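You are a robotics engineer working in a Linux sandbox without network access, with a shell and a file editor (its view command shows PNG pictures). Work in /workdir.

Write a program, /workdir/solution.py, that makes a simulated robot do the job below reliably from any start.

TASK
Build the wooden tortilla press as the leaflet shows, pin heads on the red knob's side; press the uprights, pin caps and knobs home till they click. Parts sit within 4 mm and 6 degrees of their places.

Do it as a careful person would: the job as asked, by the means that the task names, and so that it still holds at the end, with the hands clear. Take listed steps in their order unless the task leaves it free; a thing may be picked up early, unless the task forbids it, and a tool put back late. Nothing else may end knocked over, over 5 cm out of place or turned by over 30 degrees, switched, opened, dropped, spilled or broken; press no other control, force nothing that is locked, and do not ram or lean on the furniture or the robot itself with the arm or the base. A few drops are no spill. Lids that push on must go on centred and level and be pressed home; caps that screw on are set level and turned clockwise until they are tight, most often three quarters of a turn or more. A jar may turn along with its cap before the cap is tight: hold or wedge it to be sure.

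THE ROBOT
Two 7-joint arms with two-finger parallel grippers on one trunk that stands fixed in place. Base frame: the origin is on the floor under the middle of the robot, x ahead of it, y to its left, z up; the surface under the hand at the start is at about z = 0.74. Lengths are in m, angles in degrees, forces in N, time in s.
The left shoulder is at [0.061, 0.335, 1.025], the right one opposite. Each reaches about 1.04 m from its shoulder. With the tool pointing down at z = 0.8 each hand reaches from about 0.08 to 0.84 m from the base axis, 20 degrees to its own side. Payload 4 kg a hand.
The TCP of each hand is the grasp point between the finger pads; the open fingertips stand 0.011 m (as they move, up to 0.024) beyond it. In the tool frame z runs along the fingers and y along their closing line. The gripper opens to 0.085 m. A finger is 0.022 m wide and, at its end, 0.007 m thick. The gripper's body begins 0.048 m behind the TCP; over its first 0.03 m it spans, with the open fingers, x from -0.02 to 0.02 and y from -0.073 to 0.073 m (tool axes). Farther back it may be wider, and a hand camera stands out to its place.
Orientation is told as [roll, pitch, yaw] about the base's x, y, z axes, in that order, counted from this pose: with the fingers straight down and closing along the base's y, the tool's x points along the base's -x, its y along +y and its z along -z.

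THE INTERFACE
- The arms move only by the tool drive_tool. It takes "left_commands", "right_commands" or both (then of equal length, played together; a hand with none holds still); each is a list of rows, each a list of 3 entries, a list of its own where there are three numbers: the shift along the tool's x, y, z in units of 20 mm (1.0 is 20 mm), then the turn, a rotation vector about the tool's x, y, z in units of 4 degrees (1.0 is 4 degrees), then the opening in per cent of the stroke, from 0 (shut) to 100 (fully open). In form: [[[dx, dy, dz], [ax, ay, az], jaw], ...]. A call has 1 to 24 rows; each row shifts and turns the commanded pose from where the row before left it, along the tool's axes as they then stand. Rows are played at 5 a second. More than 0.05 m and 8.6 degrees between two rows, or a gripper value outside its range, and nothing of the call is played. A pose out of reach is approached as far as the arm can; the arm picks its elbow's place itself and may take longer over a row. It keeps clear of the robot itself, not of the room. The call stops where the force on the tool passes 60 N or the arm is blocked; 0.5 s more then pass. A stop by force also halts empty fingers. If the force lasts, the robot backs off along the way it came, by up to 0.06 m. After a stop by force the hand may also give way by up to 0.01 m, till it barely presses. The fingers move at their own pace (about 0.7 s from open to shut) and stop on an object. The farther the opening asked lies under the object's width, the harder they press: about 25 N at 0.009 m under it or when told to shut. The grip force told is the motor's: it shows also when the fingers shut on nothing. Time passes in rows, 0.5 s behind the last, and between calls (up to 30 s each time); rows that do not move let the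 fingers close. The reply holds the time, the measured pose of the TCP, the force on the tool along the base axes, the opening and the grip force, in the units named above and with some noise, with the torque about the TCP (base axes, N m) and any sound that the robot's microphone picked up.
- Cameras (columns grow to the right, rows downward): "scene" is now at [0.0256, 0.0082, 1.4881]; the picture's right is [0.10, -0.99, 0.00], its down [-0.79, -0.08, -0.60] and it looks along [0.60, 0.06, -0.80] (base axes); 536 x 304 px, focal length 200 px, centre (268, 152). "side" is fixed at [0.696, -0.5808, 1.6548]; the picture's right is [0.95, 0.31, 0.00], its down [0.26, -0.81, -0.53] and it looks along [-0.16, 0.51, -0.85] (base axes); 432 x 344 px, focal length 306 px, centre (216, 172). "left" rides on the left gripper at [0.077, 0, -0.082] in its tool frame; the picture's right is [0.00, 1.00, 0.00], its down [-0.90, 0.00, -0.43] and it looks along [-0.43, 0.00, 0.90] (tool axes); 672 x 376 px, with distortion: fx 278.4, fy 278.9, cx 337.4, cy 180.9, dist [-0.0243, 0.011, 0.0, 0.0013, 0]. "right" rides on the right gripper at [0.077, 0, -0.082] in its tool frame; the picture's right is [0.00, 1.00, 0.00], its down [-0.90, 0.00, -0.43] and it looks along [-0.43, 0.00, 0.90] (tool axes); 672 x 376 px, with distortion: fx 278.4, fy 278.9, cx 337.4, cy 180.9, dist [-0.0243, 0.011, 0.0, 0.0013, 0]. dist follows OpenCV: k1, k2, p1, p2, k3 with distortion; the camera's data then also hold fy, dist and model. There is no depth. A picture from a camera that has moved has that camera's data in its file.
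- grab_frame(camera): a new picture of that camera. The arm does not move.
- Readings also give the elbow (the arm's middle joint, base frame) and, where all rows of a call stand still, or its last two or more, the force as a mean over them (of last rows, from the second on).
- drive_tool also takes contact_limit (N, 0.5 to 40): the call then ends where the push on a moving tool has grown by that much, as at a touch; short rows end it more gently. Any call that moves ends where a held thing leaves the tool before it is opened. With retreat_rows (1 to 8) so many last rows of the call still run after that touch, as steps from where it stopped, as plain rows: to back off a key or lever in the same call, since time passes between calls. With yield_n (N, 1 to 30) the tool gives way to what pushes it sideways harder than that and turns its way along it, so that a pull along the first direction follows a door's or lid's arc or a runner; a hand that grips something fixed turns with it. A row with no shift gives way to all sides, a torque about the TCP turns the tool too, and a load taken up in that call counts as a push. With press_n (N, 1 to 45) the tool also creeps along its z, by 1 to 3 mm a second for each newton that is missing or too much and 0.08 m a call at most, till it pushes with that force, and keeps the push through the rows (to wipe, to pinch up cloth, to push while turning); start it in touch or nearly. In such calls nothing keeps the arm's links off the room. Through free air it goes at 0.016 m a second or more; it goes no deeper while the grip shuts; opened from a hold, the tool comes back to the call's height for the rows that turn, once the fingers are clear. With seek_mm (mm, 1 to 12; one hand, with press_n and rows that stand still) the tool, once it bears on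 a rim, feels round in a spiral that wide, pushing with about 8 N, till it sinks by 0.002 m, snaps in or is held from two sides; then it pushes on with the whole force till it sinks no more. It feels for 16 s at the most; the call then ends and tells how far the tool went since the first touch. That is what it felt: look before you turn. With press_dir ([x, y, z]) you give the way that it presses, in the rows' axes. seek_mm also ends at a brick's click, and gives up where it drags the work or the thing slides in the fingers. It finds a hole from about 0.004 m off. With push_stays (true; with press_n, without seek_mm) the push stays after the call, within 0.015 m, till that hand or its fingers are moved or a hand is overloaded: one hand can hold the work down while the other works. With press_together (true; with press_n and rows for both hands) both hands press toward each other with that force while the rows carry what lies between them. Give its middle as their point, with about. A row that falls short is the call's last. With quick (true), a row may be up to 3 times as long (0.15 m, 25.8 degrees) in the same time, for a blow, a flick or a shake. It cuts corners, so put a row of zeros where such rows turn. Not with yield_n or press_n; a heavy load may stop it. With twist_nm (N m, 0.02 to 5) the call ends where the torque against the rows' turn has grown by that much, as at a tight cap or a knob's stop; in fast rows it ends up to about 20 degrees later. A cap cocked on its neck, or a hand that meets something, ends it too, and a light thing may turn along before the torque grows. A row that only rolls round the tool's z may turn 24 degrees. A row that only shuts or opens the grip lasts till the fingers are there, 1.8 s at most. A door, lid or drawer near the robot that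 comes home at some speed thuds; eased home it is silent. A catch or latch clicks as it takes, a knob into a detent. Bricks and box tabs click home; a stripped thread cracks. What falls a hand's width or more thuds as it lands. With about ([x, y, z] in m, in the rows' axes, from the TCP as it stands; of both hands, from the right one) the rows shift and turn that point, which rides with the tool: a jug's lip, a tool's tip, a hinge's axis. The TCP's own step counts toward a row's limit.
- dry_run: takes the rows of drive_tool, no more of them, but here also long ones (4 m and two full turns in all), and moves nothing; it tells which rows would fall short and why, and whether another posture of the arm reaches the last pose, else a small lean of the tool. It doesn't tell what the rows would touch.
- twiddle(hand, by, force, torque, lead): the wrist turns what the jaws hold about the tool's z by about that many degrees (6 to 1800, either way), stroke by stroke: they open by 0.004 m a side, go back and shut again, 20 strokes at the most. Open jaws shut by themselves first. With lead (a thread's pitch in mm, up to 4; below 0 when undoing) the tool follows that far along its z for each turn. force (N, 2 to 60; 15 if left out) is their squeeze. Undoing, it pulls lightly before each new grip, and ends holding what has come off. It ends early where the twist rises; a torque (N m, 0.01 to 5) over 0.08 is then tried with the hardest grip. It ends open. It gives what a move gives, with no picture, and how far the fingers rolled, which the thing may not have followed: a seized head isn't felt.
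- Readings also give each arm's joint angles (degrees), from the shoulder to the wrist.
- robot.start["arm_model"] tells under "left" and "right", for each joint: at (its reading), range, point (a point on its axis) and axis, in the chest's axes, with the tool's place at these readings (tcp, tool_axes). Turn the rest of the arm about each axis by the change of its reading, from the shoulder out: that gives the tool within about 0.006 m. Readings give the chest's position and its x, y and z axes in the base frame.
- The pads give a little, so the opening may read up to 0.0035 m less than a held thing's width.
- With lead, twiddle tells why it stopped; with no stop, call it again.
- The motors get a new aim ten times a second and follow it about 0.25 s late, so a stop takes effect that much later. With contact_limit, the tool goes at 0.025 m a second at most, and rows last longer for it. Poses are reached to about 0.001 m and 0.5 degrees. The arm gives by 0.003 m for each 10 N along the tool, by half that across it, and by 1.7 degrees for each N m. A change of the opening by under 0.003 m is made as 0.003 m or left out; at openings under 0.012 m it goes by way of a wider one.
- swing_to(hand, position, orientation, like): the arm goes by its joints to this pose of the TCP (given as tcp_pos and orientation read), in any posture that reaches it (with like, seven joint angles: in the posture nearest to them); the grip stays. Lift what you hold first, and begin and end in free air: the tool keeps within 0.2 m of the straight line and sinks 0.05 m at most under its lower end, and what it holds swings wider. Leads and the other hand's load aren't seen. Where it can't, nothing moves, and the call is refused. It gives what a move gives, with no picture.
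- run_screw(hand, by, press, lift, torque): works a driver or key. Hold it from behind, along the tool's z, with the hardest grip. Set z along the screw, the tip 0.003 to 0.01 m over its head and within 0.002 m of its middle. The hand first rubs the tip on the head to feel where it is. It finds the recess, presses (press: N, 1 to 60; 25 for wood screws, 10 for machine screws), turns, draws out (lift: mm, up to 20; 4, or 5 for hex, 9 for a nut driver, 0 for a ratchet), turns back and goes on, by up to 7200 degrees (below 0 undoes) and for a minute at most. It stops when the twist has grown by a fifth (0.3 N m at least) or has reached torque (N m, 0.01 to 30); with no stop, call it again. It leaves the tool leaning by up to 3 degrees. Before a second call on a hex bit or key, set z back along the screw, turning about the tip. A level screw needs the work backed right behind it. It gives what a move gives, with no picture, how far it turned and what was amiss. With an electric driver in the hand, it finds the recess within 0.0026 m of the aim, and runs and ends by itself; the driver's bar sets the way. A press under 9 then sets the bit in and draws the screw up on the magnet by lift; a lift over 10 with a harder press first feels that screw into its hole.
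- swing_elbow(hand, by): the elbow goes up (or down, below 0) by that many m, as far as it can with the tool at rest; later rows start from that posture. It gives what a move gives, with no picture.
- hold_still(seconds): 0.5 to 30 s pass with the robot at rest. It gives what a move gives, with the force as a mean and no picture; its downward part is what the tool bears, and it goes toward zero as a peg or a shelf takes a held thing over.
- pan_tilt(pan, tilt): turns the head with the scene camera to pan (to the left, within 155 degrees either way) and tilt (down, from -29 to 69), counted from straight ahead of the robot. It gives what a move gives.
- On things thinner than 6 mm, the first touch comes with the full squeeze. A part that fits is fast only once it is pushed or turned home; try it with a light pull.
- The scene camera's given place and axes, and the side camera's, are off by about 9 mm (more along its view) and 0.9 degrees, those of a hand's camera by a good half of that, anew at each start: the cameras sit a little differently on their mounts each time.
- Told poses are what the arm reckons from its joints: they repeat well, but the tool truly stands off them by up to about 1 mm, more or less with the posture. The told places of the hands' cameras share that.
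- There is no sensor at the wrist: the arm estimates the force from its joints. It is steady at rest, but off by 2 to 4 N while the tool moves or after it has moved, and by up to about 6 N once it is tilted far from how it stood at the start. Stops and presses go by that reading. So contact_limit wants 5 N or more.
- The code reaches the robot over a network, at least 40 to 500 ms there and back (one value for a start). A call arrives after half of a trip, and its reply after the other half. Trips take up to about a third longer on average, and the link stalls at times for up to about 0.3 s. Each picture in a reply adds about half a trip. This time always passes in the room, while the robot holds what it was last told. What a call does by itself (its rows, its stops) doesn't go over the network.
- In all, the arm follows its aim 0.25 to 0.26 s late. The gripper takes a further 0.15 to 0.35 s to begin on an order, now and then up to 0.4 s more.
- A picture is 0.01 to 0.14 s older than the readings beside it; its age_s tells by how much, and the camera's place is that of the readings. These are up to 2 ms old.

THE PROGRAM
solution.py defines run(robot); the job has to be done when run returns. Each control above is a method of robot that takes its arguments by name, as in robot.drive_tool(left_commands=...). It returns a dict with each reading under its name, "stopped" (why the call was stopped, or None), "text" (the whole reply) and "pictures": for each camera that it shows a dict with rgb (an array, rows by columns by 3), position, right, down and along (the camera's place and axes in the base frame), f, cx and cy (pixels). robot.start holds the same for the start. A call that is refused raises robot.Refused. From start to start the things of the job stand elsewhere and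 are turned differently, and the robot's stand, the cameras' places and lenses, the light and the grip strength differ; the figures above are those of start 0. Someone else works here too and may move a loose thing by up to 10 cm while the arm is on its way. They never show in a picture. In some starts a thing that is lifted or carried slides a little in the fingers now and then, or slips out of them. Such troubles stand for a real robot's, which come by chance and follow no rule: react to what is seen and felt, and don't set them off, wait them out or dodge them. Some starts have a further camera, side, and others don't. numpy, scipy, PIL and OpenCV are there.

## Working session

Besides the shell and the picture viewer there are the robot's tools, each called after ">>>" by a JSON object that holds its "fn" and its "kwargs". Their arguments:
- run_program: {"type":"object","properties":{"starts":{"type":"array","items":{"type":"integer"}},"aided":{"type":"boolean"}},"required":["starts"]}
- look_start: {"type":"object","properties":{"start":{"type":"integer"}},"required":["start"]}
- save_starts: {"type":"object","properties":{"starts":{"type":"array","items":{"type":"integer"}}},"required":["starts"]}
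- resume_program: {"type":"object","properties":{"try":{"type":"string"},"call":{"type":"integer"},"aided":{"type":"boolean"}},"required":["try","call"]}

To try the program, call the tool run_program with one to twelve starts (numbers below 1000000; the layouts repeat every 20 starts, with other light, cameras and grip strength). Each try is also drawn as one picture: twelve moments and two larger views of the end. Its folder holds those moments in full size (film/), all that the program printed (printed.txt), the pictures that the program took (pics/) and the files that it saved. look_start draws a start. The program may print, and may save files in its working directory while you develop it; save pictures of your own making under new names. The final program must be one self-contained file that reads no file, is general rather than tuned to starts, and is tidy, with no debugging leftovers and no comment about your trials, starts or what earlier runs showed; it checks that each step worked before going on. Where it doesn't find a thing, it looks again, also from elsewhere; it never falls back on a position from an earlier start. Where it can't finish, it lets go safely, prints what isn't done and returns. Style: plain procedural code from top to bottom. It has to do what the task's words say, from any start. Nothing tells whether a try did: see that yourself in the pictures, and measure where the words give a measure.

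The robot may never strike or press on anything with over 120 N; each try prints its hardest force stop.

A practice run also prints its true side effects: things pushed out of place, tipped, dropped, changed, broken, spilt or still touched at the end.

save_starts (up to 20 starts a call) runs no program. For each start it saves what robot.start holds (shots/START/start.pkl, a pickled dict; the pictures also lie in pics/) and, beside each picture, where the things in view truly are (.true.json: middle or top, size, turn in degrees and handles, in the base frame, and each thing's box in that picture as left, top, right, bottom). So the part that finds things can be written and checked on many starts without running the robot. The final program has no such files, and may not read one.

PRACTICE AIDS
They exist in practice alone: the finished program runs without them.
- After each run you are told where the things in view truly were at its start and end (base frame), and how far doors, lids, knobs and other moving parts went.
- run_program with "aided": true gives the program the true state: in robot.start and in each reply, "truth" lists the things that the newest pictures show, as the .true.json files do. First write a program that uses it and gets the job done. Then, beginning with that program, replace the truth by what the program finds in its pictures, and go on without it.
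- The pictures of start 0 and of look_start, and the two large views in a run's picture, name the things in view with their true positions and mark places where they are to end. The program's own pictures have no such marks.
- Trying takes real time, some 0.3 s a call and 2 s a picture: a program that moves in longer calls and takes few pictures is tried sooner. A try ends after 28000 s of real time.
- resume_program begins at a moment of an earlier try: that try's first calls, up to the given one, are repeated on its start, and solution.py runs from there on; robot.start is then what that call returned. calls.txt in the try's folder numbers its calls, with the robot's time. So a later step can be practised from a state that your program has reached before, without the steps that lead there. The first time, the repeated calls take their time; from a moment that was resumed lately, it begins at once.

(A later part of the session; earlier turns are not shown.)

```bash
cd /workdir; ls; wc -l p1_geom.py p2_fit.py p3_find.py p4_arm.py p5_a_plan.py p5_b_see.py p5_c_task.py dbg.py; cat build.sh; cat p4_arm.py
```

```text
bak
bak_p4.py
build.sh
cal4.pkl
cal7.pkl
col.py
colours.npy
dbg.py
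dev.py
dims.py
drops.py
e.py
ed.py
extra11.pkl
extra12.pkl
extra13.pkl
extra14.pkl
extra15.pkl
extra16.pkl
fake.py
final.py
final_solution.py
found0.pkl
found1.pkl
found10.pkl
found11.pkl
found12.pkl
found13.pkl
found14.pkl
found15.pkl
found16.pkl
found17.pkl
found18.pkl
found19.pkl
found2.pkl
found3.pkl
found4.pkl
found5.pkl
found6.pkl
found7.pkl
found8.pkl
found9.pkl
label.py
labels.pkl
lg.sh
lib0.py
main.py
main_data.py
main_drop.py
main_lever.py
main_sw.py
mcap.py
mres.py
o1.txt
o2.txt
old
p1_geom.py
p2_fit.py
p3_find.py
p4_arm.py
p5_a_plan.py
p5_b_see.py
p5_c_task.py
par.sh
pics
q.py
runs
shots
show.py
solution.py
st9.pkl
start0
stuck11.pkl
stuck12.pkl
stuck14.pkl
t1.py
t10.py
t11.py
t12.py
t13.py
t14.py
t15.py
t16.py
t17.py
t18.py
t19.py
t2.py
t20.py
t21.py
t22.py
t23.py
t24.py
t25.py
t26.py
t27.py
t28.py
t29.py
t3.py
t30.py
t31.py
t32.py
t33.py
t34.py
t35.py
t36.py
t37.py
t38.py
t39.py
t4.py
t40.py
t41.py
t42.py
t43.py
t44.py
t5.py
t6.py
t7.py
t8.py
t9.py
tab.py
tab.txt
tr.sh
   247 p1_geom.py
   159 p2_fit.py
   333 p3_find.py
   472 p4_arm.py
   271 p5_a_plan.py
   214 p5_b_see.py
   620 p5_c_task.py
    78 dbg.py
  2394 total
#!/bin/bash
# dev build: parts + dbg + given main [+ checkpoint file]
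cat p1_geom.py p2_fit.py p3_find.py p4_arm.py p5_*.py dbg.py ${1:-main.py} > solution.py
if [ -n "$2" ]; then echo "_CK='$(base64 -w0 $2)'" >> solution.py; fi
python3 -c "import ast;ast.parse(open('solution.py').read())" && wc -l solution.py


# ---------------------------------------------------------------- what is known

NOW = {}        # the robot and its latest readings
ARM = {}        # each arm's joints
PARTS = {}      # the pose of every part that is not in a hand
HELD = {}       # hand: (part, its pose in the tool frame)
BUILT = {}      # the parts on the base, and their poses in its frame
LOST = {}       # the last known poses of the parts that are missing
HOME = []       # the parts that are fully in their places, in the order of the steps
TABLE = {"z": 0.74}


def need(condition, trouble):
    if not condition:
        raise RuntimeError(trouble)


def act(control, **arguments):
    NOW.update(getattr(NOW["robot"], control)(**arguments))
    NOW["clicked"] = NOW.get("clicked") or any(line.startswith("heard") and ("snap" in line or "click" in line)
                                               for line in NOW["text"].splitlines())
    return NOW


def tool(hand):
    rotation = Rotation.from_euler("xyz", NOW[hand + "_orientation"], degrees=True).as_matrix()
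    return frame(rotation @ TOOL_DOWN, NOW[hand + "_tcp_pos"])


def gap(hand):
    return NOW[hand + "_finger_gap"]


def force(hand):
    return np.array(NOW[hand + "_force"])


def joints(hand):
    return np.radians(NOW[hand + "_joint angles"])


def load(hand):
    return HELD[hand][0] if hand in HELD else None


def holds_on(hand):
    return abs(gap(hand) - NOW[hand + " grasp"]["width"] + 0.001) < 0.005


def check_hold(hand):
    need(hand not in HELD or holds_on(hand), f"the {load(hand)} has slipped out of the fingers")


def world():
    return {**PARTS, **{name: tool(hand) @ grip for hand, (name, grip) in HELD.items()}}


def snap(hand):
    drive(hand, [], rest=1)
    picture = act("grab_frame", camera=hand)["pictures"][hand]
    tools = {h: tool(h) for h in HANDS}
    axes = np.array([picture["right"], picture["down"], picture["along"]]).T
    tools[hand][:3, :3] = Rotation.from_matrix(axes @ CAMERA_AXES.T).as_matrix()
    return make_view(hand, picture, tools, {h: gap(h) for h in HANDS})


# ---------------------------------------------------------------- the arms' joints

UPPER_ARM, FOREARM, WRIST = 0.4208, 0.3143, 0.3095
SWIVELS = np.radians(np.arange(-40, 81, 10))
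STATION_YAWS = (0, 50, -50, 100, -100)


def load_arms(start):
    chest = frame(np.array(start["chest axes"]).T, start["chest position"])
    for hand in HANDS:
        told = start["arm_model"][hand]
        point, axis = carry(chest, np.array(told["point"])), unit(np.array(told["axis"]) @ chest[:3, :3].T)
        ARM[hand] = {"at": np.radians(told["at"]), "range": np.radians(told["range"]), "point": point, "axis": axis,
                     "tool": chest @ frame(np.array(told["tool_axes"]).T, told["tcp"]),
                     "shoulder": np.append(point[0, :2], point[1, 2]), "sense": np.sign(axis[0, 2]),
                     "side": 1 if hand == "left" else -1}


def forward(hand, angles):
    """For rows of joint angles: the tool's rotation and place, each joint's axis and place."""
    arm, axes, points = ARM[hand], [], []
    rotation, offset = np.tile(np.eye(3), (len(angles), 1, 1)), 0
    for j in range(7):
        axes.append(rotation @ arm["axis"][j])
        points.append(rotation @ arm["point"][j] + offset)
        rotation = rotation @ Rotation.from_rotvec(np.outer(angles[:, j] - arm["at"][j], arm["axis"][j])).as_matrix()
        offset = points[-1] - rotation @ arm["point"][j]
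    return rotation @ arm["tool"][:3, :3], rotation @ arm["tool"][:3, 3] + offset, np.stack(axes, 1), np.stack(points, 1)


def follow(hand, angles, paths):
    """The joint angles along each path, with the least joint motion, as the robot moves them."""
    track = []
    for goal in paths.transpose(1, 0, 2, 3):
        for _ in range(3):
            rotation, place, axes, points = forward(hand, angles)
            error = np.hstack([goal[:, :3, 3] - place, rotvec(goal[:, :3, :3] @ rotation.transpose(0, 2, 1))])
            jacobian = np.concatenate([np.cross(axes, place[:, None] - points), axes], axis=2)
            step = jacobian @ np.linalg.solve(jacobian.transpose(0, 2, 1) @ jacobian + 2e-5 * np.eye(6), error[..., None])
            angles = angles + np.clip(step[..., 0], -0.4, 0.4)
        track.append(np.where(np.abs(error).max(1, keepdims=True) < 0.003, angles, 9.0))
    return np.stack(track, 1)


def strain(hand, angles):
    """A cost for joints near their ends; infinite where they pass them."""
    low, high = ARM[hand]["range"].T
    margin = np.degrees(np.minimum(angles - low, high - angles)) - (0, 15, 0, 8, 0, 0, 0)
    cost = (np.maximum(0, 1 - margin / (20, 20, 20, 20, 20, 12, 20)) ** 2).sum(-1)
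    return np.where(margin.min(-1) > 2, cost, np.inf)


def postures(hand, poses):
    """Joint angles that reach each pose, for every swivel of the elbow, and their costs."""
    def angle(a, b, about):
        return np.arctan2((np.cross(a, b) * about).sum(-1), (a * b).sum(-1))

    arm = ARM[hand]
    along, across = poses[:, None, :3, 2], poses[:, None, :3, 1]
    line = poses[:, None, :3, 3] - WRIST * along - arm["shoulder"]
    span = np.linalg.norm(line, axis=-1, keepdims=True)
    ahead = (span ** 2 + UPPER_ARM ** 2 - FOREARM ** 2) / (2 * span)
    outward = unit(np.cross(EZ, line))
    bulge = np.cos(SWIVELS)[:, None] * np.cross(unit(line), outward) + np.sin(SWIVELS)[:, None] * outward * arm["side"]
    upper = unit(ahead * unit(line) + np.sqrt(np.maximum(UPPER_ARM ** 2 - ahead ** 2, 1e-8)) * bulge)
    fore = unit(line - UPPER_ARM * upper)
    shoulder, elbow, wrist = unit(np.cross(EZ, upper)), unit(np.cross(upper, fore)), unit(np.cross(fore, along))
    angles = np.stack([angle(EY, shoulder, EZ) * arm["sense"], angle(EZ, upper, shoulder),
                       -angle(shoulder, elbow, upper) * arm["sense"], angle(upper, fore, elbow),
                       -angle(elbow, wrist, fore) * arm["sense"], angle(fore, along, wrist),
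                       -angle(wrist, -across, along) * arm["sense"]], axis=-1)
    awkward = 0.25 * (SWIVELS - 0.3) ** 2 + np.exp(-(angles[..., 5] / 0.3) ** 2)
    return angles, np.where(span[..., 0] < UPPER_ARM + FOREARM, strain(hand, angles) + awkward, np.inf)


# ---------------------------------------------------------------- free space

CELL, MAP_CORNER, MAP_CELLS = 0.0015, np.array([0.0, -0.9]), (800, 1200)
MARGINS = (0.0015, 0.0045, 0.009, 0.018)
CLOUDS = {}


def heights(poses):
    """The height of the table and of the given parts, over a grid."""
    top = np.full(MAP_CELLS, TABLE["z"], np.float32)
    for pose, body in placed_solids(poses, poses):
        cells = (carry(pose, body["corners"])[:, :2] - MAP_CORNER) / CELL
        (i0, j0), (i1, j1) = np.clip([cells.min(0), cells.max(0) + 2], 0, MAP_CELLS).astype(int)
        x, y = np.arange(i0, i1)[:, None] * CELL + MAP_CORNER[0], np.arange(j0, j1) * CELL + MAP_CORNER[1]
        low, high = np.full((i1 - i0, j1 - j0), -9.0), np.full((i1 - i0, j1 - j0), 9.0)
        for plane in body["planes"] @ inv(pose):
            level = -(plane[0] * x + plane[1] * y + plane[3]) / (plane[2] if abs(plane[2]) > 1e-6 else 1e-6)
            low, high = (np.maximum(low, level), high) if plane[2] < -1e-6 else (low, np.minimum(high, level))
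        top[i0:i1, j0:j1] = np.maximum(top[i0:i1, j0:j1], np.where(high >= low, high, 0))
    return top


def height_at(top, points):
    i, j = (np.clip((points[..., k] - MAP_CORNER[k]) / CELL + 0.5, 0, MAP_CELLS[k] - 1).astype(np.int32) for k in (0, 1))
    return top[i, j]


def ground(without=None):
    """Height maps of all parts but one, widened by each of the margins."""
    top = heights({name: pose for name, pose in world().items() if name != without})
    if "board" in PARTS:
        i, j = ((PARTS["board"][:2, 3] + (-0.08, 0.22) - MAP_CORNER) / CELL).astype(int)
        top[i:, j:] = np.maximum(top[i:, j:], TABLE["z"] + 0.22)    # other people's things, beside the parts board
    maps = []
    for before, margin in zip((0,) + MARGINS, MARGINS):
        width = 2 * round((margin - before) / CELL) + 1
        top = cv2.dilate(top, cv2.getStructuringElement(cv2.MORPH_ELLIPSE, (width, width)))
        maps.append(top)
    return maps


def hand_cloud(opening):
    """Points on the fingers, and on the rest of the hand, in the tool frame."""
    key = round(opening, 3)
    if key not in CLOUDS:
        fingers = [solid(points) for points in finger_bodies(key)]
        CLOUDS[key] = skin(fingers[:4], 0.003), np.vstack([skin(fingers[4:], 0.008), HAND_SKIN])
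    return CLOUDS[key]


def part_cloud(name):
    if kind(name) not in CLOUDS:
        CLOUDS[kind(name)] = skin(shape(name)["solids"], 0.008 if kind(name) == "plate" else 0.004)
    return CLOUDS[kind(name)]


HAND_SKIN = skin([solid(points) for points in HAND_BODIES], 0.012)


def headroom(top, poses, cloud):
    """For each pose, how far the cloud's lowest point is over the height map."""
    result = np.zeros(len(poses))
    for k in range(0, len(poses), 200):
        some = poses[k:k + 200].astype(np.float32)
        points = (some[:, :3, :3] @ cloud.T.astype(np.float32) + some[:, :3, 3:]).transpose(0, 2, 1)
        result[k:k + 200] = (points[..., 2] - height_at(top, points)).min(1)
    return result


def crowding(maps, poses, opening):
    """A cost for a hand that comes near to things; infinite where it would touch them."""
    fingers, body = hand_cloud(opening)
    total = np.zeros(len(poses))
    for cloud, levels, prices in ((body, maps[1:], (1.0, 0.35, 0.0)), (fingers, maps[:3], (0.8, 0.3, 0.0))):
        cost, alive = np.full(len(poses), np.inf), np.flatnonzero(np.isfinite(total))
        for level, (top, price) in enumerate(zip(levels, prices)):
            alive = alive[headroom(top, poses[alive], cloud) > (0.003 + 0.004 * level if cloud is body else 0.0007)]
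            cost[alive] = price
        total += cost
    return total


def limb(tool_poses, elbows):
    """Balls that cover a hand and its forearm: their middles for each pose, and their radii."""
    balls = np.array([[0, 0, 0, 0.03], [0, 0.035, -0.06, 0.042], [0, -0.035, -0.06, 0.042], [0.08, 0, -0.1, 0.027],
                      [0.05, 0, -0.156, 0.055]] + [[0, 0, -z, 0.052] for z in np.linspace(0.11, WRIST, 5)])
    hand = balls[:, :3] @ tool_poses[:, :3, :3].transpose(0, 2, 1) + tool_poses[:, None, :3, 3]
    forearm = hand[:, -1:] + np.linspace(0.2, 1, 5)[:, None] * (elbows[:, None] - hand[:, -1:])
    return np.hstack([hand, forearm]), np.append(balls[:, 3], np.full(5, 0.055))


def arms_apart(one, other):
    (a, a_radius), (b, b_radius) = one, other
    return (np.linalg.norm(a[:, :, None] - b[:, None], axis=-1) - a_radius[:, None] - b_radius).min((1, 2))


def resting_limb(hand):
    return limb(tool(hand)[None], np.array([NOW[hand + "_elbow"]]))


# ---------------------------------------------------------------- moving

def line(a, b, step=0.04, degrees=8.0):
    """Poses from a (left out) to b."""
    distance, angle = apart(a, b)
    shares = np.linspace(0, 1, int(max(distance / step, angle / degrees)) + 2)[1:]
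    about = rotvec(a[:3, :3].T @ b[:3, :3])
    return [frame(a[:3, :3] @ Rotation.from_rotvec(about * s).as_matrix(), a[:3, 3] + (b[:3, 3] - a[:3, 3]) * s) for s in shares]


def chain(poses, step=0.04):
    return [poses[0]] + [pose for a, b in zip(poses, poses[1:]) for pose in line(a, b, step)]


def rows_along(start, path, jaw):
    return [[list(a[:3, :3].T @ (b[:3, 3] - a[:3, 3]) / 0.02), list(np.degrees(rotvec(a[:3, :3].T @ b[:3, :3])) / 4), jaw]
            for a, b in zip([start] + list(path), path)]


def jaw(hand):
    return NOW.get(hand + " jaw", 100.0)


def still_rows(hand, count):
    return [[[0, 0, 0], [0, 0, 0], jaw(hand)]] * count


def drive(hand, path, rest=0, **options):
    """Plays the path, and so many still rows behind it; tells whether it ran to its end."""
    rows = rows_along(tool(hand), list(path), jaw(hand)) + still_rows(hand, rest)
    for k in range(0, len(rows), 24):
        if act("drive_tool", **{hand + "_commands": rows[k:k + 24]}, **options)["stopped"]:
            return False
    return True


def slide(hand, goal, step=0.03, **options):
    return drive(hand, line(tool(hand), goal, step), **options)


def settle(hand, goal):
    """Takes up the last millimetre that friction and load leave."""
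    for _ in range(3):
        distance, angle = apart(tool(hand), goal)
        if distance < 0.0004 and angle < 0.3:
            break
        slide(hand, goal, rest=2)


def set_jaws(hand, opening):
    NOW[hand + " jaw"] = float(np.clip(opening / STROKE * 100, 0, 100))
    drive(hand, [], rest=3)


def wrist_span(hand, pose):
    return pose[:3, 3] - WRIST * pose[:3, 2] - ARM[hand]["shoulder"]


def within_reach(hand, pose, least, most):
    """The pose, moved level towards or from the shoulder till the wrist is within these distances of it."""
    out = wrist_span(hand, pose)
    flat = np.linalg.norm(out[:2])
    return moved(pose, out * (1, 1, 0) * (np.clip(flat, *np.sqrt(np.maximum(np.square([least, most]) - out[2] ** 2, (0, 0.1)))) / flat - 1))


def flight(hand, a, b, long_way, maps, cloud):
    """A path from a to b that rises clear of everything, rolling the tool the short or the long way round."""
    lean = np.cross(a[:3, 2], b[:3, 2])
    lean = unit(lean) * np.arctan2(np.linalg.norm(lean), a[:3, 2] @ b[:3, 2])
    roll = rotvec(a[:3, :3].T @ Rotation.from_rotvec(-lean).as_matrix() @ b[:3, :3])[2]
    roll -= long_way * np.copysign(2 * np.pi, roll)
    count = int(max(apart(a, b)[0] / 0.035, np.degrees(np.hypot(roll, np.linalg.norm(lean))) / 7.5)) + 2
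    level = [frame(Rotation.from_rotvec(lean * s).as_matrix() @ a[:3, :3] @ turn(EZ, np.degrees(roll) * s)[:3, :3],
                   a[:3, 3] + (b[:3, 3] - a[:3, 3]) * s) for s in np.linspace(0, 1, count)]
    spans = [np.linalg.norm(wrist_span(hand, pose)) for pose in (a, b)]
    for lift in np.arange(0, 0.33, 0.02):
        floor = min(a[2, 3], b[2, 3]) + lift
        raised = [within_reach(hand, moved(p, EZ * max(0, floor - p[2, 3])), min(0.42, *spans), max(0.705, *spans)) for p in level]
        if headroom(maps[-1], np.array(raised), cloud).min() > 0.022:
            path = [a] + raised[:1] * 2 * bool(lift) + raised[1:] + raised[-1:] * bool(lift) + [b]
            return chain(path, 0.045)[1:]
    return None


def path_cost(hand, angles, path, work):
    """What it costs the arm to play the path, and the work behind it, from these joint angles."""
    poses = np.array(list(path) + list(work))
    track = follow(hand, angles[None], poses[None])[0]
    costs = strain(hand, track)
    if not np.isfinite(costs).all():
        return np.inf
    elbows = forward(hand, track)[3][:, 3]
    room = arms_apart(limb(poses, elbows), resting_limb(OTHER[hand]))
    if room.min() < min(0.012, room[0] - 0.002) or elbows[:, 2].min() < TABLE["z"] + 0.24:
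        return np.inf
    singular = np.exp(-(track[len(path):, 5] / 0.25) ** 2).max() + 3 * (track[-1, 5] < 0)
    return costs[len(path):].max() + 0.3 * costs.max() + singular + 0.006 * len(path)


def passes_dry_run(hand, path):
    kept = [path[k] for k in np.unique(np.linspace(0, len(path) - 1, 24).round().astype(int))]
    try:
        reply = NOW["robot"].dry_run(**{hand + "_commands": rows_along(tool(hand), kept, jaw(hand))})
    except NOW["robot"].Refused:
        return False
    return hand + " hand would fall short" not in reply


def station(hand, pose, yaw):
    """A pose like this one but more upright, high up before the arm's own shoulder, where it can swing freely."""
    excess = np.degrees(np.arccos(np.clip(-pose[2, 2], -1, 1))) - 25
    rotation = (turn(EZ, yaw) @ turn(np.cross(EZ, pose[:3, 2]), max(excess, 0)) @ pose)[:3, :3]
    return frame(rotation, np.array([0.44, 0.30 * ARM[hand]["side"], TABLE["z"] + 0.33]) + 0.17 * rotation[:, 2] * (1, 1, 0))


def entries(hand, work, maps, cloud):
    """Joint angles at a station from which the arm reaches the work, each after its cost; the best first."""
    angles, costs = postures(hand, work[-1][None])
    seeds = angles[0][[k for k in np.argsort(costs[0])[:8] if np.isfinite(costs[0, k])]]
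    found = []
    for yaw in STATION_YAWS if len(seeds) else ():
        there = station(hand, work[0], yaw)
        back = flight(hand, work[0], there, False, maps, cloud)
        if back and sum(entry[0] < 0.6 for entry in found) < 4:
            starts = follow(hand, seeds, np.array([work[::-1] + back] * len(seeds)))[:, -1]
            found += [(path_cost(hand, start, back[::-1], work), start) for start in starts]
    return sorted(found, key=lambda entry: entry[0])


def way_out(hand, maps, cloud):
    """A path to a station, or else just high enough to swing from there; None if there is neither."""
    here = tool(hand)
    ends = [station(hand, here, yaw) for yaw in STATION_YAWS]
    ends += [within_reach(hand, frame(end[:3, :3], np.append(here[:2, 3], end[2, 3])), 0.42, 0.68) for end in ends + [frame(here[:3, :3], ends[0][:3, 3])]]
    paths = (flight(hand, here, end, False, maps, cloud) for end in ends)
    return next((path for path in paths if path and np.isfinite(path_cost(hand, joints(hand), path[:-1], path[-1:]))), None)


def swing_to(hand, angles):
    rotation, place = forward(hand, angles[None])[:2]
    try:
        act("swing_to", hand=hand, position=list(place[0]), like=list(np.degrees(angles)),
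            orientation=list(Rotation.from_matrix(rotation[0] @ TOOL_DOWN).as_euler("xyz", degrees=True)))
    except NOW["robot"].Refused:
        return False
    return True


def swing(hand, work, maps, cloud, to_beat):
    """Changes the arm's posture at its station for one that suits the work, if that costs less than to_beat.
    Where the robot finds no way, other postures are tried, and then a way through the middle."""
    better = [angles for cost, angles in entries(hand, work, maps, cloud) if cost + 0.7 < to_beat]
    if not better:
        return False
    away = way_out(hand, maps, cloud)
    if away is None:
        act("swing_elbow", hand=hand, by=0.2)
        away = way_out(hand, maps, cloud)
    if away is None or not drive(hand, away):
        return False
    if not any(swing_to(hand, angles) for angles in better[:4]):
        halfway, costs = postures(hand, station(hand, frame(TOOL_DOWN), 0)[None] @ [turn(EZ, yaw) for yaw in range(0, 360, 30)])
        nearest = (costs + np.abs(halfway - (joints(hand) + better[0]) / 2).sum(-1)).argmin()
        if swing_to(hand, halfway.reshape(-1, 7)[nearest]):
            any(swing_to(hand, angles) for angles in better[:8])
    return True


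def go(hand, poses, maps=None):
    """Takes the tool over everything to the first pose, in a posture that also reaches the others."""
    maps = maps or ground(load(hand))
    cloud = np.vstack(hand_cloud(gap(hand)) + ((carry(HELD[hand][1], part_cloud(HELD[hand][0])),) if hand in HELD else ()))
    work = chain(list(poses), 0.02)
    for may_swing in (True, False):
        check_hold(hand)
        paths = [flight(hand, tool(hand), work[0], long_way, maps, cloud) for long_way in (False, True)]
        options = sorted(((path_cost(hand, joints(hand), path, work), path) for path in paths if path), key=lambda o: o[0])
        best = options[0][0] if options else np.inf
        if may_swing and best > 0.9 and swing(hand, work, maps, cloud, best):
            continue
        for cost, path in options:
            if np.isfinite(cost) and passes_dry_run(hand, path + work):
                drive(hand, path, rest=1)
                check_hold(hand)
                distance, angle = apart(tool(hand), work[0])
                return distance < 0.008 and angle < 3
        if not (may_swing and np.isfinite(best) and swing(hand, work, maps, cloud, np.inf)):
            break
    return False


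def park(hand):
    place = np.array([0.26, 0.56 * ARM[hand]["side"], TABLE["z"] + 0.31])
    if np.linalg.norm(tool(hand)[:3, 3] - place) > 0.03:
        poses = np.array([frame(at=place) @ turn(EZ, yaw) @ frame(TOOL_DOWN) for yaw in range(0, 360, 30)])
        go_to_best(hand, poses, np.zeros(len(poses)))


def go_to_best(hand, poses, costs):
    """Goes to one of the poses: a cheap one that suits the arm and isn't far from how it stands."""
    maps = ground()
    angles, prices = postures(hand, poses)
    costs = costs + (prices + 0.12 * np.abs(angles - joints(hand)).sum(-1)).min(1)
    order = np.array([k for k in np.argsort(costs)[:300] if np.isfinite(costs[k])], int)
    order = order[headroom(maps[-1], poses[order], np.vstack(hand_cloud(gap(hand)))) > 0.015]
    order = order[arms_apart(limb(poses[order], poses[order, :3, 3] - WRIST * poses[order, :3, 2]), resting_limb(OTHER[hand])) > 0.03]
    return any(go(hand, [poses[k]], maps) for k in order[:4])


def view_poses(hand, target, distance, direction=-EZ):
    """Tool poses from which the camera sees the target, clear of the fingers, and how far each is off the direction."""
    rays = unit(np.array([direction + tilt * (np.cos(a) * EX + np.sin(a) * EY) for tilt in (0.2, 0.45, 0.8)
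                          for a in np.radians(np.arange(0, 360, 45))] + [direction]))
    poses, costs = [], []
    for row in (-0.3, -0.1, 0.1):
        sight = MOUNT[hand][:3, :3] @ unit(np.array([0, row, 1]))
        for ray in rays:
            aligned = frame(Rotation.align_vectors([ray], [sight])[0].as_matrix())
            for roll in range(0, 360, 30):
                poses.append(frame(at=target - distance * ray) @ turn(ray, roll) @ aligned @ frame(at=-MOUNT[hand][:3, 3]))
                costs.append(6 * (1 - ray @ unit(direction)) + abs(row + 0.1))
    return np.array(poses), np.array(costs)


def look(hand, target, distance, direction=-EZ):
    """A picture of the target from about that distance and direction, or None if the arm can't get there."""
    if not go_to_best(hand, *view_poses(hand, target, distance, direction)):
        return None
    return snap(hand)
```

```bash
cd /workdir; cat p5_a_plan.py p5_b_see.py
```

```text
# ---------------------------------------------------------------- choosing grasps

LEANS = (0, 15, 30, 38, 45, 52, 60, 75, 90)
HOVER = 0.05
FAILED = []     # the choices with which the present step went wrong
LAYOVER = 1.0   # the cost of laying a part down to take it anew
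PICK_ROOM = ((0.007, 0.0), (0.004, 0.4), (0.0025, 0.9))     # room beside each finger, and its cost
RELEASE_ROOM = ((0.004, 0.0), (0.002, 0.3), (0.0, 0.9))


def pinches(width, centre, across, leans, floors=((),), price=0.0):
    """Grasps in the part's frame. The pads meet the centre, the tool comes down the part's z and leans
    about the closing line. The fingertips are lifted clear of each set of floors: (normal, level)."""
    grasps = []
    for lean in leans:
        along = turn(across, lean)[:3, :3] @ -EZ
        for planes in floors:
            tip, lifted = np.array(centre) + 0.009 * along, 0.0
            for normal, level in planes:
                lift = max(0.0, level + 0.0018 + 0.011 * abs(np.cross(across, along) @ normal) - tip @ normal)
                tip, lifted = tip + lift * normal, lifted + lift
            for closing in (across, -across):
                pose = frame(np.column_stack([np.cross(closing, along), closing, along]), tip - tip_reach(width) * along)
                if not any(np.allclose(pose, grasp["pose"]) for grasp in grasps):
                    grasps.append({"pose": pose, "width": width, "price": price + 30 * lifted, "final": True})
    return grasps


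def upright_grasps(levels):
    shoulder, face, edge = (EZ, 0), (EX, -0.009), (-EY, -0.018)
    grasps = []
    for z, price in levels:
        grasps += pinches(0.036, (0, 0, z), EY, LEANS + (110, 130), ((shoulder,), (shoulder, face)), price)
        grasps += pinches(0.018, (0, 0, z + 0.005), EX, LEANS + (110,), ((shoulder,), (shoulder, edge)), price)
    return grasps


def round_grasps(width, z, top, floor):
    side = (EX, -width / 2)
    return (pinches(width, (0, 0, z), EY, LEANS, (floor, floor + (side,)))
            + pinches(width, (0, 0, z), EY, (110, 135) if floor else (105,), ((side, (-EZ, -top)),)))


def beam_grasps(centre, floor, hole_side, price=0.0):
    """Grasps across a bar along y; those that turn the camera towards the part's hole cost less."""
    grasps = pinches(0.024, centre, EX, (-30, -15, 0, 15, 30), (((EZ, floor),),), price)
    for grasp in grasps:
        grasp["price"] += 0.8 * (grasp["pose"][1, 0] * hole_side < 0) + 0.5 * abs(grasp["pose"][1, 2])
    return grasps


def carrying(grasps, about):
    """Grasps that serve only to lay the part down elsewhere, given in a frame that is turned within the part's."""
    return [{**grasp, "pose": about @ grasp["pose"], "final": False} for grasp in grasps]


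def pin_grasps(shaft):
    by_shaft = [grasp for z in (0.025, 0.55 * shaft, shaft - 0.016) for grasp in pinches(0.010, (0, z, 0.0058), EX, (0,), price=0.7)]
    return round_grasps(0.022, 0.006, PIN_HEAD, ()) + carrying(by_shaft, turn(EX, -90))


GRASPS = {
    "base": [grasp for x, y in ((CHEEK_X, SLOT_Y), (POST_X, -SLOT_Y)) for grasp in pinches(2 * x - 0.0126, (0, y, 0.005), EX, (0,))],
    "cheek": upright_grasps([(0.014, 0)]),
    "post": upright_grasps([(0.035, 0), (0.054, 0.1), (0.014, 0.3)]),
    "plate": beam_grasps((0, 0.022, 0.034), 0.021, 1),
    "lever": ([grasp for y, price in ((0.075, 0), (0.12, 0.3), (0.17, 0.8)) for grasp in beam_grasps((0, y, 0), -0.011, -1, price)]
              + [grasp for y in (0.12, 0.09, 0.15) for roll in (90, -90)
                 for grasp in carrying(pinches(0.026, (0, y, 0.0105), EX, (0,), price=20 * abs(y - 0.12)), turn(EY, roll))]),
    "long pin": pin_grasps(PIN_SHAFT["long pin"]),
    "short pin": pin_grasps(PIN_SHAFT["short pin"]),
    "cap": (round_grasps(0.022, 0.008, CAP_HEIGHT, ((EZ, 0.001),))
            + pinches(0.022, (0, 0, 0.008), EY, LEANS[2:], (((EZ, 0.001), (EX, -0.0075)),), 0.7)
            + carrying(pinches(CAP_HEIGHT, (0, -CAP_HEIGHT / 2, 0.002), EY, (0,), price=0.5), turn(EX, -90))),
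    "red knob": round_grasps(0.028, 0.021, 0.0278, ((EZ, 0),)),
    "green knob": round_grasps(0.042, 0.024, 0.0358, ((EZ, 0),)),
}


def lies_round(name, pose):
    return kind(name) in ROUND and abs(pose[2, 2]) < 0.7


def twins(name):
    """The turns that leave the part looking the same."""
    count = 24 if kind(name) in ROUND else 2 if kind(name) in ("cheek", "post") else 1
    return np.array([turn(EZ, 360 * k / count) for k in range(count)])


def rate(hand, stops, widths, rooms, maps):
    """What it costs the hand to be at each column of tool poses in turn, and the opening to use there."""
    level = (np.abs(stops[0][:, 2, 1]) < 0.3) | (len(stops) > 1)     # fingers that come straight down must close level
    costs, openings = np.where((stops[0][:, 2, 2] < -0.1) & level, 0.0, np.inf), widths.copy()
    for poses in stops + [shift(0, 0, HOVER) @ stops[0]]:
        alive = np.flatnonzero(np.isfinite(costs))
        if len(alive):
            angles, prices = postures(hand, poses[alive])
            costs[alive] = np.maximum(costs[alive], (prices + 0.05 * np.abs(angles - joints(hand)).sum(-1)).min(1))
    costs += 0.3 * (1 + stops[0][:, 2, 2]) ** 2
    for width in np.unique(widths):
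        alive = np.flatnonzero(np.isfinite(costs) & (widths == width))
        shut = np.max([crowding(maps, poses[alive], width) for poses in stops], axis=0)
        costs[alive[np.isinf(shut)]] = np.inf
        alive, shut = alive[np.isfinite(shut)], shut[np.isfinite(shut)]
        spread = np.array([np.maximum(shut, crowding(maps, stops[-1][alive], width + 2 * room)) + price for room, price in rooms])
        costs[alive] += spread.min(0)
        openings[alive] += 2 * np.maximum(np.array(rooms)[spread.argmin(0), 0], 0.0013)
    return costs, openings


def holds(hand, name, grasps, courses, rooms, maps):
    """For each grasp, its best tool poses along the part's course: cost, tool poses and opening.
    A course is a list of the part's poses; there is one for each grasp."""
    turns, offsets = twins(name), np.array([grasp["pose"] for grasp in grasps])
    stops = [(stop[:, None] @ turns @ offsets[:, None]).reshape(-1, 4, 4) for stop in np.swapaxes(courses, 0, 1)]
    costs, openings = rate(hand, stops, np.repeat([grasp["width"] for grasp in grasps], len(turns)), rooms, maps)
    best = costs.reshape(len(grasps), -1).argmin(1) + len(turns) * np.arange(len(grasps))
    return costs[best], np.swapaxes(stops, 0, 1)[best], openings[best]


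def at_rest(hand, name, grasps, pose, rooms, maps):
    return holds(hand, name, grasps, np.array([[pose]] * len(grasps)), rooms, maps)


def easiest(name, rooms=PICK_ROOM):
    """The cheapest way to take hold of the part, whatever comes of it."""
    grasps, maps, choices = GRASPS[kind(name)], ground(name), []
    for hand in HANDS:
        costs, stops, openings = at_rest(hand, name, grasps, PARTS[name], rooms, maps)
        choices += [{"cost": cost + grasp["price"], "name": name, "hand": hand, "grasp": grasp, "tool": stop[0], "opening": opening}
                    for cost, grasp, stop, opening in zip(costs, grasps, stops, openings)]
    return min(choices, key=lambda choice: choice["cost"])


def travel(name):
    """How far the part moves along its z from the first touch till it is home."""
    return PIN_SHAFT.get(name, {"cheek": TENON, "post": TENON, "plate": 0.034, "lever": 0.031, "cap": 0.013}.get(kind(name), PEG_HEIGHT))


def course(name, grasp, goal):
    """Where the part waits before its place, and how far in the fingers can take it."""
    lowest = carry(grasp["pose"], hand_cloud(grasp["width"])[0])[:, 2].min()
    short = max(0.0, 0.004 - lowest) if abs(goal[2, 2]) < 0.5 else 0.0
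    return [goal @ shift(0, 0, travel(name) + 0.005), goal @ shift(0, 0, short)]


def at_goal(hand, name, grasps, goal, maps):
    costs, stops, openings = holds(hand, name, grasps, np.array([course(name, grasp, goal) for grasp in grasps]), RELEASE_ROOM, maps)
    return np.where([grasp["final"] for grasp in grasps], costs, np.inf), stops, openings


def pokes(hand, face, maps, most=90, by=(0, 0, 0)):
    """Poses in which the shut fingertips touch the face's origin to push along its -z, best first, and their costs.
    The tool leans by so many degrees at most, and has room to move sideways by the given shift."""
    poses, prices, tip = [], [], tip_reach(0.0)
    for lean in [lean for lean in (0, 20, 30, 45, 60, 75, 90) if lean <= most]:
        for side in (1, -1):
            touch = np.array([side * 0.011 * (lean > 0), 0, tip - 0.005 * (lean == 90)])
            for roll in range(0, 360, 15):
                poses.append(face @ turn(EZ, roll) @ turn(EY, 180 - side * lean) @ frame(at=-touch))
                prices.append(0.004 * lean)
    poses = np.array(poses)
    stops = [frame(at=face[:3, 2] * out + share * np.array(by)) @ poses for out, share in ((0.015, 0), (0.004, 0.5), (0.004, 1), (0.004, 0))]
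    costs = rate(hand, stops, np.zeros(len(poses)), ((0, 0),), maps)[0] + prices
    order = np.argsort(costs)[:np.isfinite(costs).sum()]
    return poses[order], costs[order]


def layovers(name, maps, count=12):
    """Poses in which the part may be laid down, to be taken anew: on level places with much room about them,
    well inside the table and near to both arms."""
    part, cell = shape(name), CELL / 0.3
    top = cv2.resize(maps[0], None, fx=0.3, fy=0.3, interpolation=cv2.INTER_NEAREST)
    spots = MAP_CORNER + cell * np.indices(top.shape).transpose(1, 2, 0)
    on_table = np.zeros(top.shape, np.uint8)
    cv2.fillConvexPoly(on_table, ((TABLE["outline"][:, :2] - MAP_CORNER) / cell)[:, ::-1].astype(np.int32), 1)
    on_table = cv2.erode(on_table, np.ones((9, 9)))
    away, places = np.linalg.norm((spots - (0.5, 0.0)) * (1, 0.7), axis=2), []
    for level in [TABLE["z"]] + [PARTS[n][2, 3] for n in ("block", "board") if n in PARTS]:
        flat = cv2.distanceTransform(on_table * (np.abs(top - level) < 0.002), cv2.DIST_L2, 5) * cell
        free = cv2.distanceTransform(np.uint8(top < level + 0.008), cv2.DIST_L2, 5) * cell
        score = np.minimum(free, 0.12) + np.minimum(flat, np.linalg.norm(part["size"]) / 2 + 0.025) - 0.3 * away
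        places.append((np.where(flat > np.median(part["size"]) / 2 + 0.01, score, -9), level, flat))
    poses = []
    for _ in range(count):
        score, level, flat = max(places, key=lambda place: place[0].max())
        spot = spots[np.unravel_index(score.argmax(), score.shape)]
        for rest in RESTING.get(kind(name), [np.eye(4)])[:2] if score.max() > -9 else ():
            under = -((part["corners"] - part["middle"]) @ rest[2, :3]).min()
            for yaw in [0] if kind(name) in ROUND and rest[2, 2] > 0.99 else range(0, 360, 30):
                pose = frame(at=np.append(spot, level + under)) @ turn(EZ, yaw) @ rest @ frame(at=-part["middle"])
                cells = np.round((carry(pose, part_cloud(name))[:, :2] - MAP_CORNER) / cell).astype(int)
                if flat[tuple(cells.T)].min() > 0.007:
                    poses.append(pose)
        for score, _, _ in places:
            score[np.linalg.norm(spots - spot, axis=2) < 0.07] = -9
    return poses


def doubts(hand, name, grasps):
    """Further costs for the hand, and for the grasps, with which this step has gone wrong more than once."""
    failed = [choice["grasp"]["pose"] for choice in FAILED if (choice["hand"], choice["name"]) == (hand, name)]
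    alike = np.array([sum(apart(pose, grasp["pose"])[1] < 12 for pose in failed) for grasp in grasps])
    return 0.3 * max(len(failed) - 1, 0) + 0.7 * np.maximum(alike - 1, 0)


def plan(name, goal, extra):
    """The cheapest way to get the part to its goal: cost, hand, grasp, its tool pose and opening, and the pose
    at which to lay the part down first, if any. Extra holds a further cost for each hand that might place it."""
    maps, grasps = ground(name), GRASPS[kind(name)]
    prices = np.array([grasp["price"] for grasp in grasps])
    picks = {hand: at_rest(hand, name, grasps, PARTS[name], PICK_ROOM, maps) for hand in HANDS}
    starts = {hand: picks[hand][0] + prices + doubts(hand, name, grasps) for hand in HANDS}
    ends = {hand: at_goal(hand, name, grasps, goal, maps)[0] + prices + doubts(hand, name, grasps) + extra[hand] for hand in HANDS}

    def option(hand, costs, layover=None):
        k = costs.argmin()
        return {"cost": costs[k], "pick": min(s.min() for s in starts.values()), "name": name, "hand": hand, "grasp": grasps[k], "tool": picks[hand][1][k, 0],
                "opening": picks[hand][2][k], "layover": layover}

    def resting_costs(hand, costs, pose, rooms):
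        """The costs, with that of having each grasp at the pose added."""
        usable = np.flatnonzero(np.isfinite(costs))
        total = np.full(len(grasps), np.inf)
        if len(usable):
            total[usable] = costs[usable] + at_rest(hand, name, [grasps[k] for k in usable], pose, rooms, maps)[0]
        return total

    best = min((option(hand, picks[hand][0] + ends[hand]) for hand in HANDS), key=lambda o: o["cost"])
    least = LAYOVER + min(costs.min() for costs in starts.values()) + min(costs.min() for costs in ends.values())
    for pose in layovers(name, maps) if least + 0.5 < best["cost"] else ():
        onward = min(resting_costs(hand, ends[hand], pose, PICK_ROOM[:2]).min() for hand in HANDS)
        for hand in HANDS if LAYOVER + onward < best["cost"] else ():
            costs = resting_costs(hand, starts[hand], pose, RELEASE_ROOM) + LAYOVER + onward
            best = min(best, option(hand, costs, pose), key=lambda o: o["cost"])
        if best["cost"] < least + 0.5:
            break
    return best


def clear_slides(name, shifts):
    """Those of the shifts along which the part can slide over the table without meeting anything."""
    top, part = heights({n: pose for n, pose in PARTS.items() if n not in (*with_riders(name, PARTS[name]), "leaflet")}), shape(name)
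    inner = part["middle"] + (part_cloud(name) - part["middle"]) * (1 - 0.003 / part["size"])
    cloud, outline = carry(PARTS[name], inner), np.float32(TABLE["outline"][:, :2])
    edge = np.linalg.norm(part["size"]) / 2
    return [by for by in shifts
            if headroom(top, np.array([frame(at=by * s + 0.003 * EZ) for s in np.linspace(0.1, 1, 12)]), cloud).min() > 0
            and cv2.pointPolygonTest(outline, tuple((cloud.mean(0) + by)[:2]), True) > edge]


def slide_ways(name):
    """The directions in which the part can be slid; a round one on its side would roll, except along its axis."""
    ways = np.column_stack([circle(1), np.zeros(24)])
    return ways[np.abs(ways @ unit(PARTS[name][:3, 2] * (1, 1, 0))) > 0.93] if lies_round(name, PARTS[name]) else ways


def best_slide(name):
    """The cost and the shift of the best slide that takes the part to where it can be grasped."""
    maps, grasps, best = ground(name), GRASPS[kind(name)], (np.inf, ())
    prices = np.array([grasp["price"] for grasp in grasps])
    under = carry(PARTS[name], part_cloud(name))[:, 2].min()
    for length in (0.025, 0.045, 0.07, 0.10, 0.14, 0.19):
        for by in clear_slides(name, length * slide_ways(name)) if 12 * length < best[0] else ():
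            if height_at(maps[0], middle_of(name) + np.outer((0.5, 1, 1.2), by)).min() < under - 0.008:
                continue
            cost = min((at_rest(hand, name, grasps, moved(PARTS[name], by), PICK_ROOM[:1], maps)[0] + prices).min() for hand in HANDS)
            best = min(best, (cost + 12 * length, tuple(by)))
    return best


# ---------------------------------------------------------------- keeping track of things

SURVEY = {"left": ((0.55, 0.40), (0.64, 0.14), (0.45, 0.22)), "right": ((0.46, -0.08), (0.66, -0.14), (0.54, -0.36))}
OVERHEAD = frame(np.array([[0, -1, 0], [-1, 0, 0], [0, 0, -1.0]]).T)
WHOLE_TABLE = np.array([SEARCH_CORNER, SEARCH_CORNER + SEARCH_SIZE])
SMALL_PARTS = (["cheek 1", "cheek 2", "post 1", "post 2"], ["long pin", "short pin"], ["cap 1", "cap 2"],
               ["red knob"], ["green knob"])
SEEN = 0.45     # the least quality of a fit that is believed
ON_TABLE = freedom((0.003, 0.003, 0.0003), (0, 0, 4))
ON_BASE = freedom((0.003, 0.003, 0.0007), (0, 0, 1.5))
FINE = freedom((0.001, 0.001, 0.0005), (0, 0, 0.3))
SEATED = freedom((0.002, 0.002, 0.001), (0.3, 0.3, 1.5))


def middle_of(name):
    return carry(PARTS[name], shape(name)["middle"])


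def steadied(name, pose):
    """The pose of a loose part, let down on what it lies on, where it nearly is so: exactly level, or for a round
    part on its side, tipped till it lies lowest."""
    up, middle = np.abs(pose[2, :3]).argmax(), carry(pose, shape(name)["middle"])
    if name in BUILT or name in ("lever", "leaflet") or not (abs(pose[2, up]) > (0.99 if kind(name) in ROUND else 0.999) or lies_round(name, pose)):
        return pose
    top = heights({n: p for n, p in PARTS.items() if name not in FLOORED and n != name and middle_of(n)[2] < middle[2]})
    if lies_round(name, pose):
        tips = np.radians(np.arange(-6, 6.1, 0.25))[:, None] * unit(np.cross(EZ, pose[:3, 2]))
        tries = np.array([twisted(pose, np.append(np.zeros(3), tip), middle) for tip in tips])
        sinks = headroom(cv2.erode(top, np.ones((5, 5))), tries, part_cloud(name))
        pose, sink = tries[sinks.argmax()], sinks.max()
    else:
        pose = twisted(pose, np.append(np.zeros(3), np.cross(pose[:3, up] / pose[2, up], EZ)), middle)
        sink = carry(pose, shape(name)["corners"])[:, 2].min() - height_at(top, middle)
    return moved(pose, -sink * EZ) if abs(sink) < 0.004 else pose


def note(name, pose):
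    PARTS.update(with_riders(name, pose))
    if name in BUILT:
        BUILT[name] = inv(PARTS["base"]) @ pose


def confirm(name, views, starts=None, free=None, least=SEEN):
    """Corrects the part's pose from the views; tells whether it is there at all."""
    quality, pose = refit(name, views, world(), starts or [PARTS[name]], free)
    least *= 0.75 if name in PIN_SHAFT else 1   # steel shows its edges faintly
    dbg("confirm", name, quality, (np.array(apart(PARTS[name], pose)) * (1000, 1)).round(1))
    if quality > least:
        note(name, pose if free is not None else steadied(name, pose))
    return quality > least


def stand_back(hand):
    """Parks an empty hand; a full one waits where it took its load."""
    if hand in HELD:
        go(hand, [NOW[hand + " lifted"]])
    else:
        park(hand)


def survey(offset):
    """Pictures of the whole table from above."""
    views = []
    for hand in [hand for hand in HANDS if hand not in HELD]:
        stand_back(OTHER[hand])
        set_jaws(hand, STROKE)
        for x, y in SURVEY[hand] + SURVEY[OTHER[hand]] * (OTHER[hand] in HELD):
            if go(hand, [shift(x + offset, y - offset, TABLE["z"] + 0.41) @ OVERHEAD @ inv(MOUNT[hand])]):
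                views.append(snap(hand))
    return views


def collect(names, views, zone, least, **options):
    """Finds as many of the named parts as the views show well enough."""
    names = [name for name in names if name not in world()]
    while names:
        quality, name, pose = search(names, views, world(), zone, **options)
        if quality < least:
            break
        dbg("found", name, quality)
        note(name, steadied(name, pose))
        names.remove(name)
        if name in ("base", "block", "lever"):
            confirm(name, views, look_alikes(name, pose), least=least)


def work_zone():
    """The table without the end where other people's things lie."""
    zone = WHOLE_TABLE.copy()
    if "board" in PARTS:
        zone[1, 1] = PARTS["board"][1, 3] + 0.22
    return zone


def find_large(views):
    """Finds the base and the block, by one camera at a time, since the two may not agree yet."""
    for least in (0.5, 0.2):
        for own in filter(None, ([view for view in views if view["hand"] == hand] for hand in HANDS[::-1])):
            for name in ("base", "block"):
                collect([name], own, WHOLE_TABLE, least, reaches=(16, 10, 6, 4, 3, 2), count=2)
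    need("base" in PARTS, "the base isn't found")


def find_rest(views):
    for name in ("board", "plate", "lever"):
        collect([name], views, work_zone(), 0.25, count=3)
    for names in SMALL_PARTS:
        collect(names, views, work_zone(), 0.35)


def find_leaflet(views):
    """It stands behind the base, in the way of the arms."""
    zone = PARTS["base"][:2, 3] + np.array([(0.15, -0.25), (0.55, 0.25)])
    collect(["leaflet"], views, zone, 0.01, reaches=(14, 12, 10, 8, 6, 4, 3, 2), count=4)


def calibrate(views):
    """Corrects the cameras' seats on the hands together with the poses of the base and the block."""
    names = [name for name in ("base", "block") if name in PARTS]
    for reaches in [(24, 20, 16, 13, 8, 5, 3), (13, 13, 6, 4, 3, 2), (3, 2, 2, 1.5, 1.5, 1.5)]:
        groups = [([name], freedom((0.004, 0.004, 0), (0, 0, 1))) for name in names]
        PARTS.update(fit(views, PARTS, groups, reaches, freedom((0.004,) * 3, (0.6,) * 3))[0])


def get_bearings(offset):
    """Surveys the table, calibrates both cameras on the base and finds every part."""
    views = survey(offset)
    PARTS.clear()
    find_table(views)
    find_large(views)
    calibrate(views)
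    find_leaflet(views)
    find_rest(views)
    near = []
    for hand in HANDS[::-1]:
        park(OTHER[hand])
        side = ARM[hand]["side"]
        for x, y in ((0.8, 0), (0.1, -0.8 * side), (-0.3, 0.2 * side), (0.4, 0.6 * side)):
            near += filter(None, [look(hand, middle_of("base"), 0.25, unit(np.array([x, y, -1.0])))])
    calibrate(views + near)
    for name in [name for name in PARTS if name not in ("base", "block")]:
        del PARTS[name]
    for name in list(PARTS):
        confirm(name, views + near, look_alikes(name, PARTS[name]))
    find_leaflet(views + near)
    find_rest(views)
    need(all(refit("base", [view], PARTS, [PARTS["base"]], freedom((0.001,) * 3, (0, 0, 0.3)))[0] > SEEN for view in near),
         "the base isn't where it was")


def forget(name):
    if name in PARTS:
        LOST[name] = PARTS.pop(name)
    BUILT.pop(name, None)


def close_ups(name, spot):
    """Pictures of the spot from all round, from as near as suits the part."""
    distance = 0.16 + 0.6 * shape(name)["size"].max()
    hand = min(HANDS, key=lambda h: np.linalg.norm(spot - ARM[h]["shoulder"]))
    park(OTHER[hand])
    set_jaws(hand, STROKE)
    return list(filter(None, (look(hand, spot, distance, unit(np.array([x, y, -1.0])))
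                              for x, y in ((0.9, 0), (0, 0.9), (-0.7, 0), (0, -0.9)))))


def suspects(name, views, hints):
    """Places where the part may be: hints that suit the views, spots of its colour, and where it last was."""
    maps, top = [evidence(view, shape(name)["colour"], PARTS) for view in views], heights(PARTS)
    fits = sorted((judge(name, pose, views, maps, PARTS, (5, 4, 3, 2, 1.5), likely=True) for pose in hints), key=lambda f: -f[0])
    spots = [carry(pose, shape(name)["middle"]) for quality, _, pose in fits if quality > SEEN]
    spots += [np.append(middle, height_at(top, middle) + 0.012) for middle, _ in patches(views, maps, work_zone())[:4]]
    return spots + [carry(pose, shape(name)["middle"]) for pose in hints[:1]]


def hunt(names, views):
    """Looks closely at each place where a missing one of these parts may be, till none is missing."""
    missing, visited = [name for name in names if name not in PARTS], []
    hints = {name: ([LOST[name]] if name in LOST else []) + seats(name, PARTS) for name in missing}
    for spot in [spot for name in missing for spot in suspects(name, views, hints[name])]:
        if missing and all(np.linalg.norm(spot - other) > 0.035 for other in visited):
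            visited.append(spot)
            near = close_ups(missing[0], spot)
            while missing and len(near) > 1:
                quality, name, pose = max((make_out(name, near, PARTS, spot, hints[name]) for name in missing), key=lambda f: f[0])
                if quality < 0.5:
                    break
                note(name, steadied(name, pose))
                missing.remove(name)
                dbg("hunted", name, quality, truth_of(name))


def take_stock(offset):
    """Looks over the whole table again and searches for all that isn't where it was; with a full hand, only for the base."""
    views = survey(offset)
    were = dict(PARTS)
    if "base" in PARTS and not confirm("base", views, least=0.6):
        for name in with_riders("base", PARTS["base"]):
            del PARTS[name]
    for name in [name for name in PARTS if name not in ("base", "leaflet") and name not in BUILT and not HELD]:
        if not confirm(name, views, least=0.6 if name in PIN_SHAFT else 0.42):
            forget(name)
    find_large(views)
    if not HELD:
        for name in [name for name in BUILT if name not in HOME]:
            near = close_ups(name, middle_of(name))
            confirm("base", near, free=ON_BASE)
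            if not confirm(name, near, [PARTS[name], were.get(name, PARTS[name])], SEATED):
                forget(name)
        collect(["board"], views, work_zone(), 0.25, count=3)
        for names in (["plate"], ["lever"], *SMALL_PARTS):
            hunt(names, views)
```

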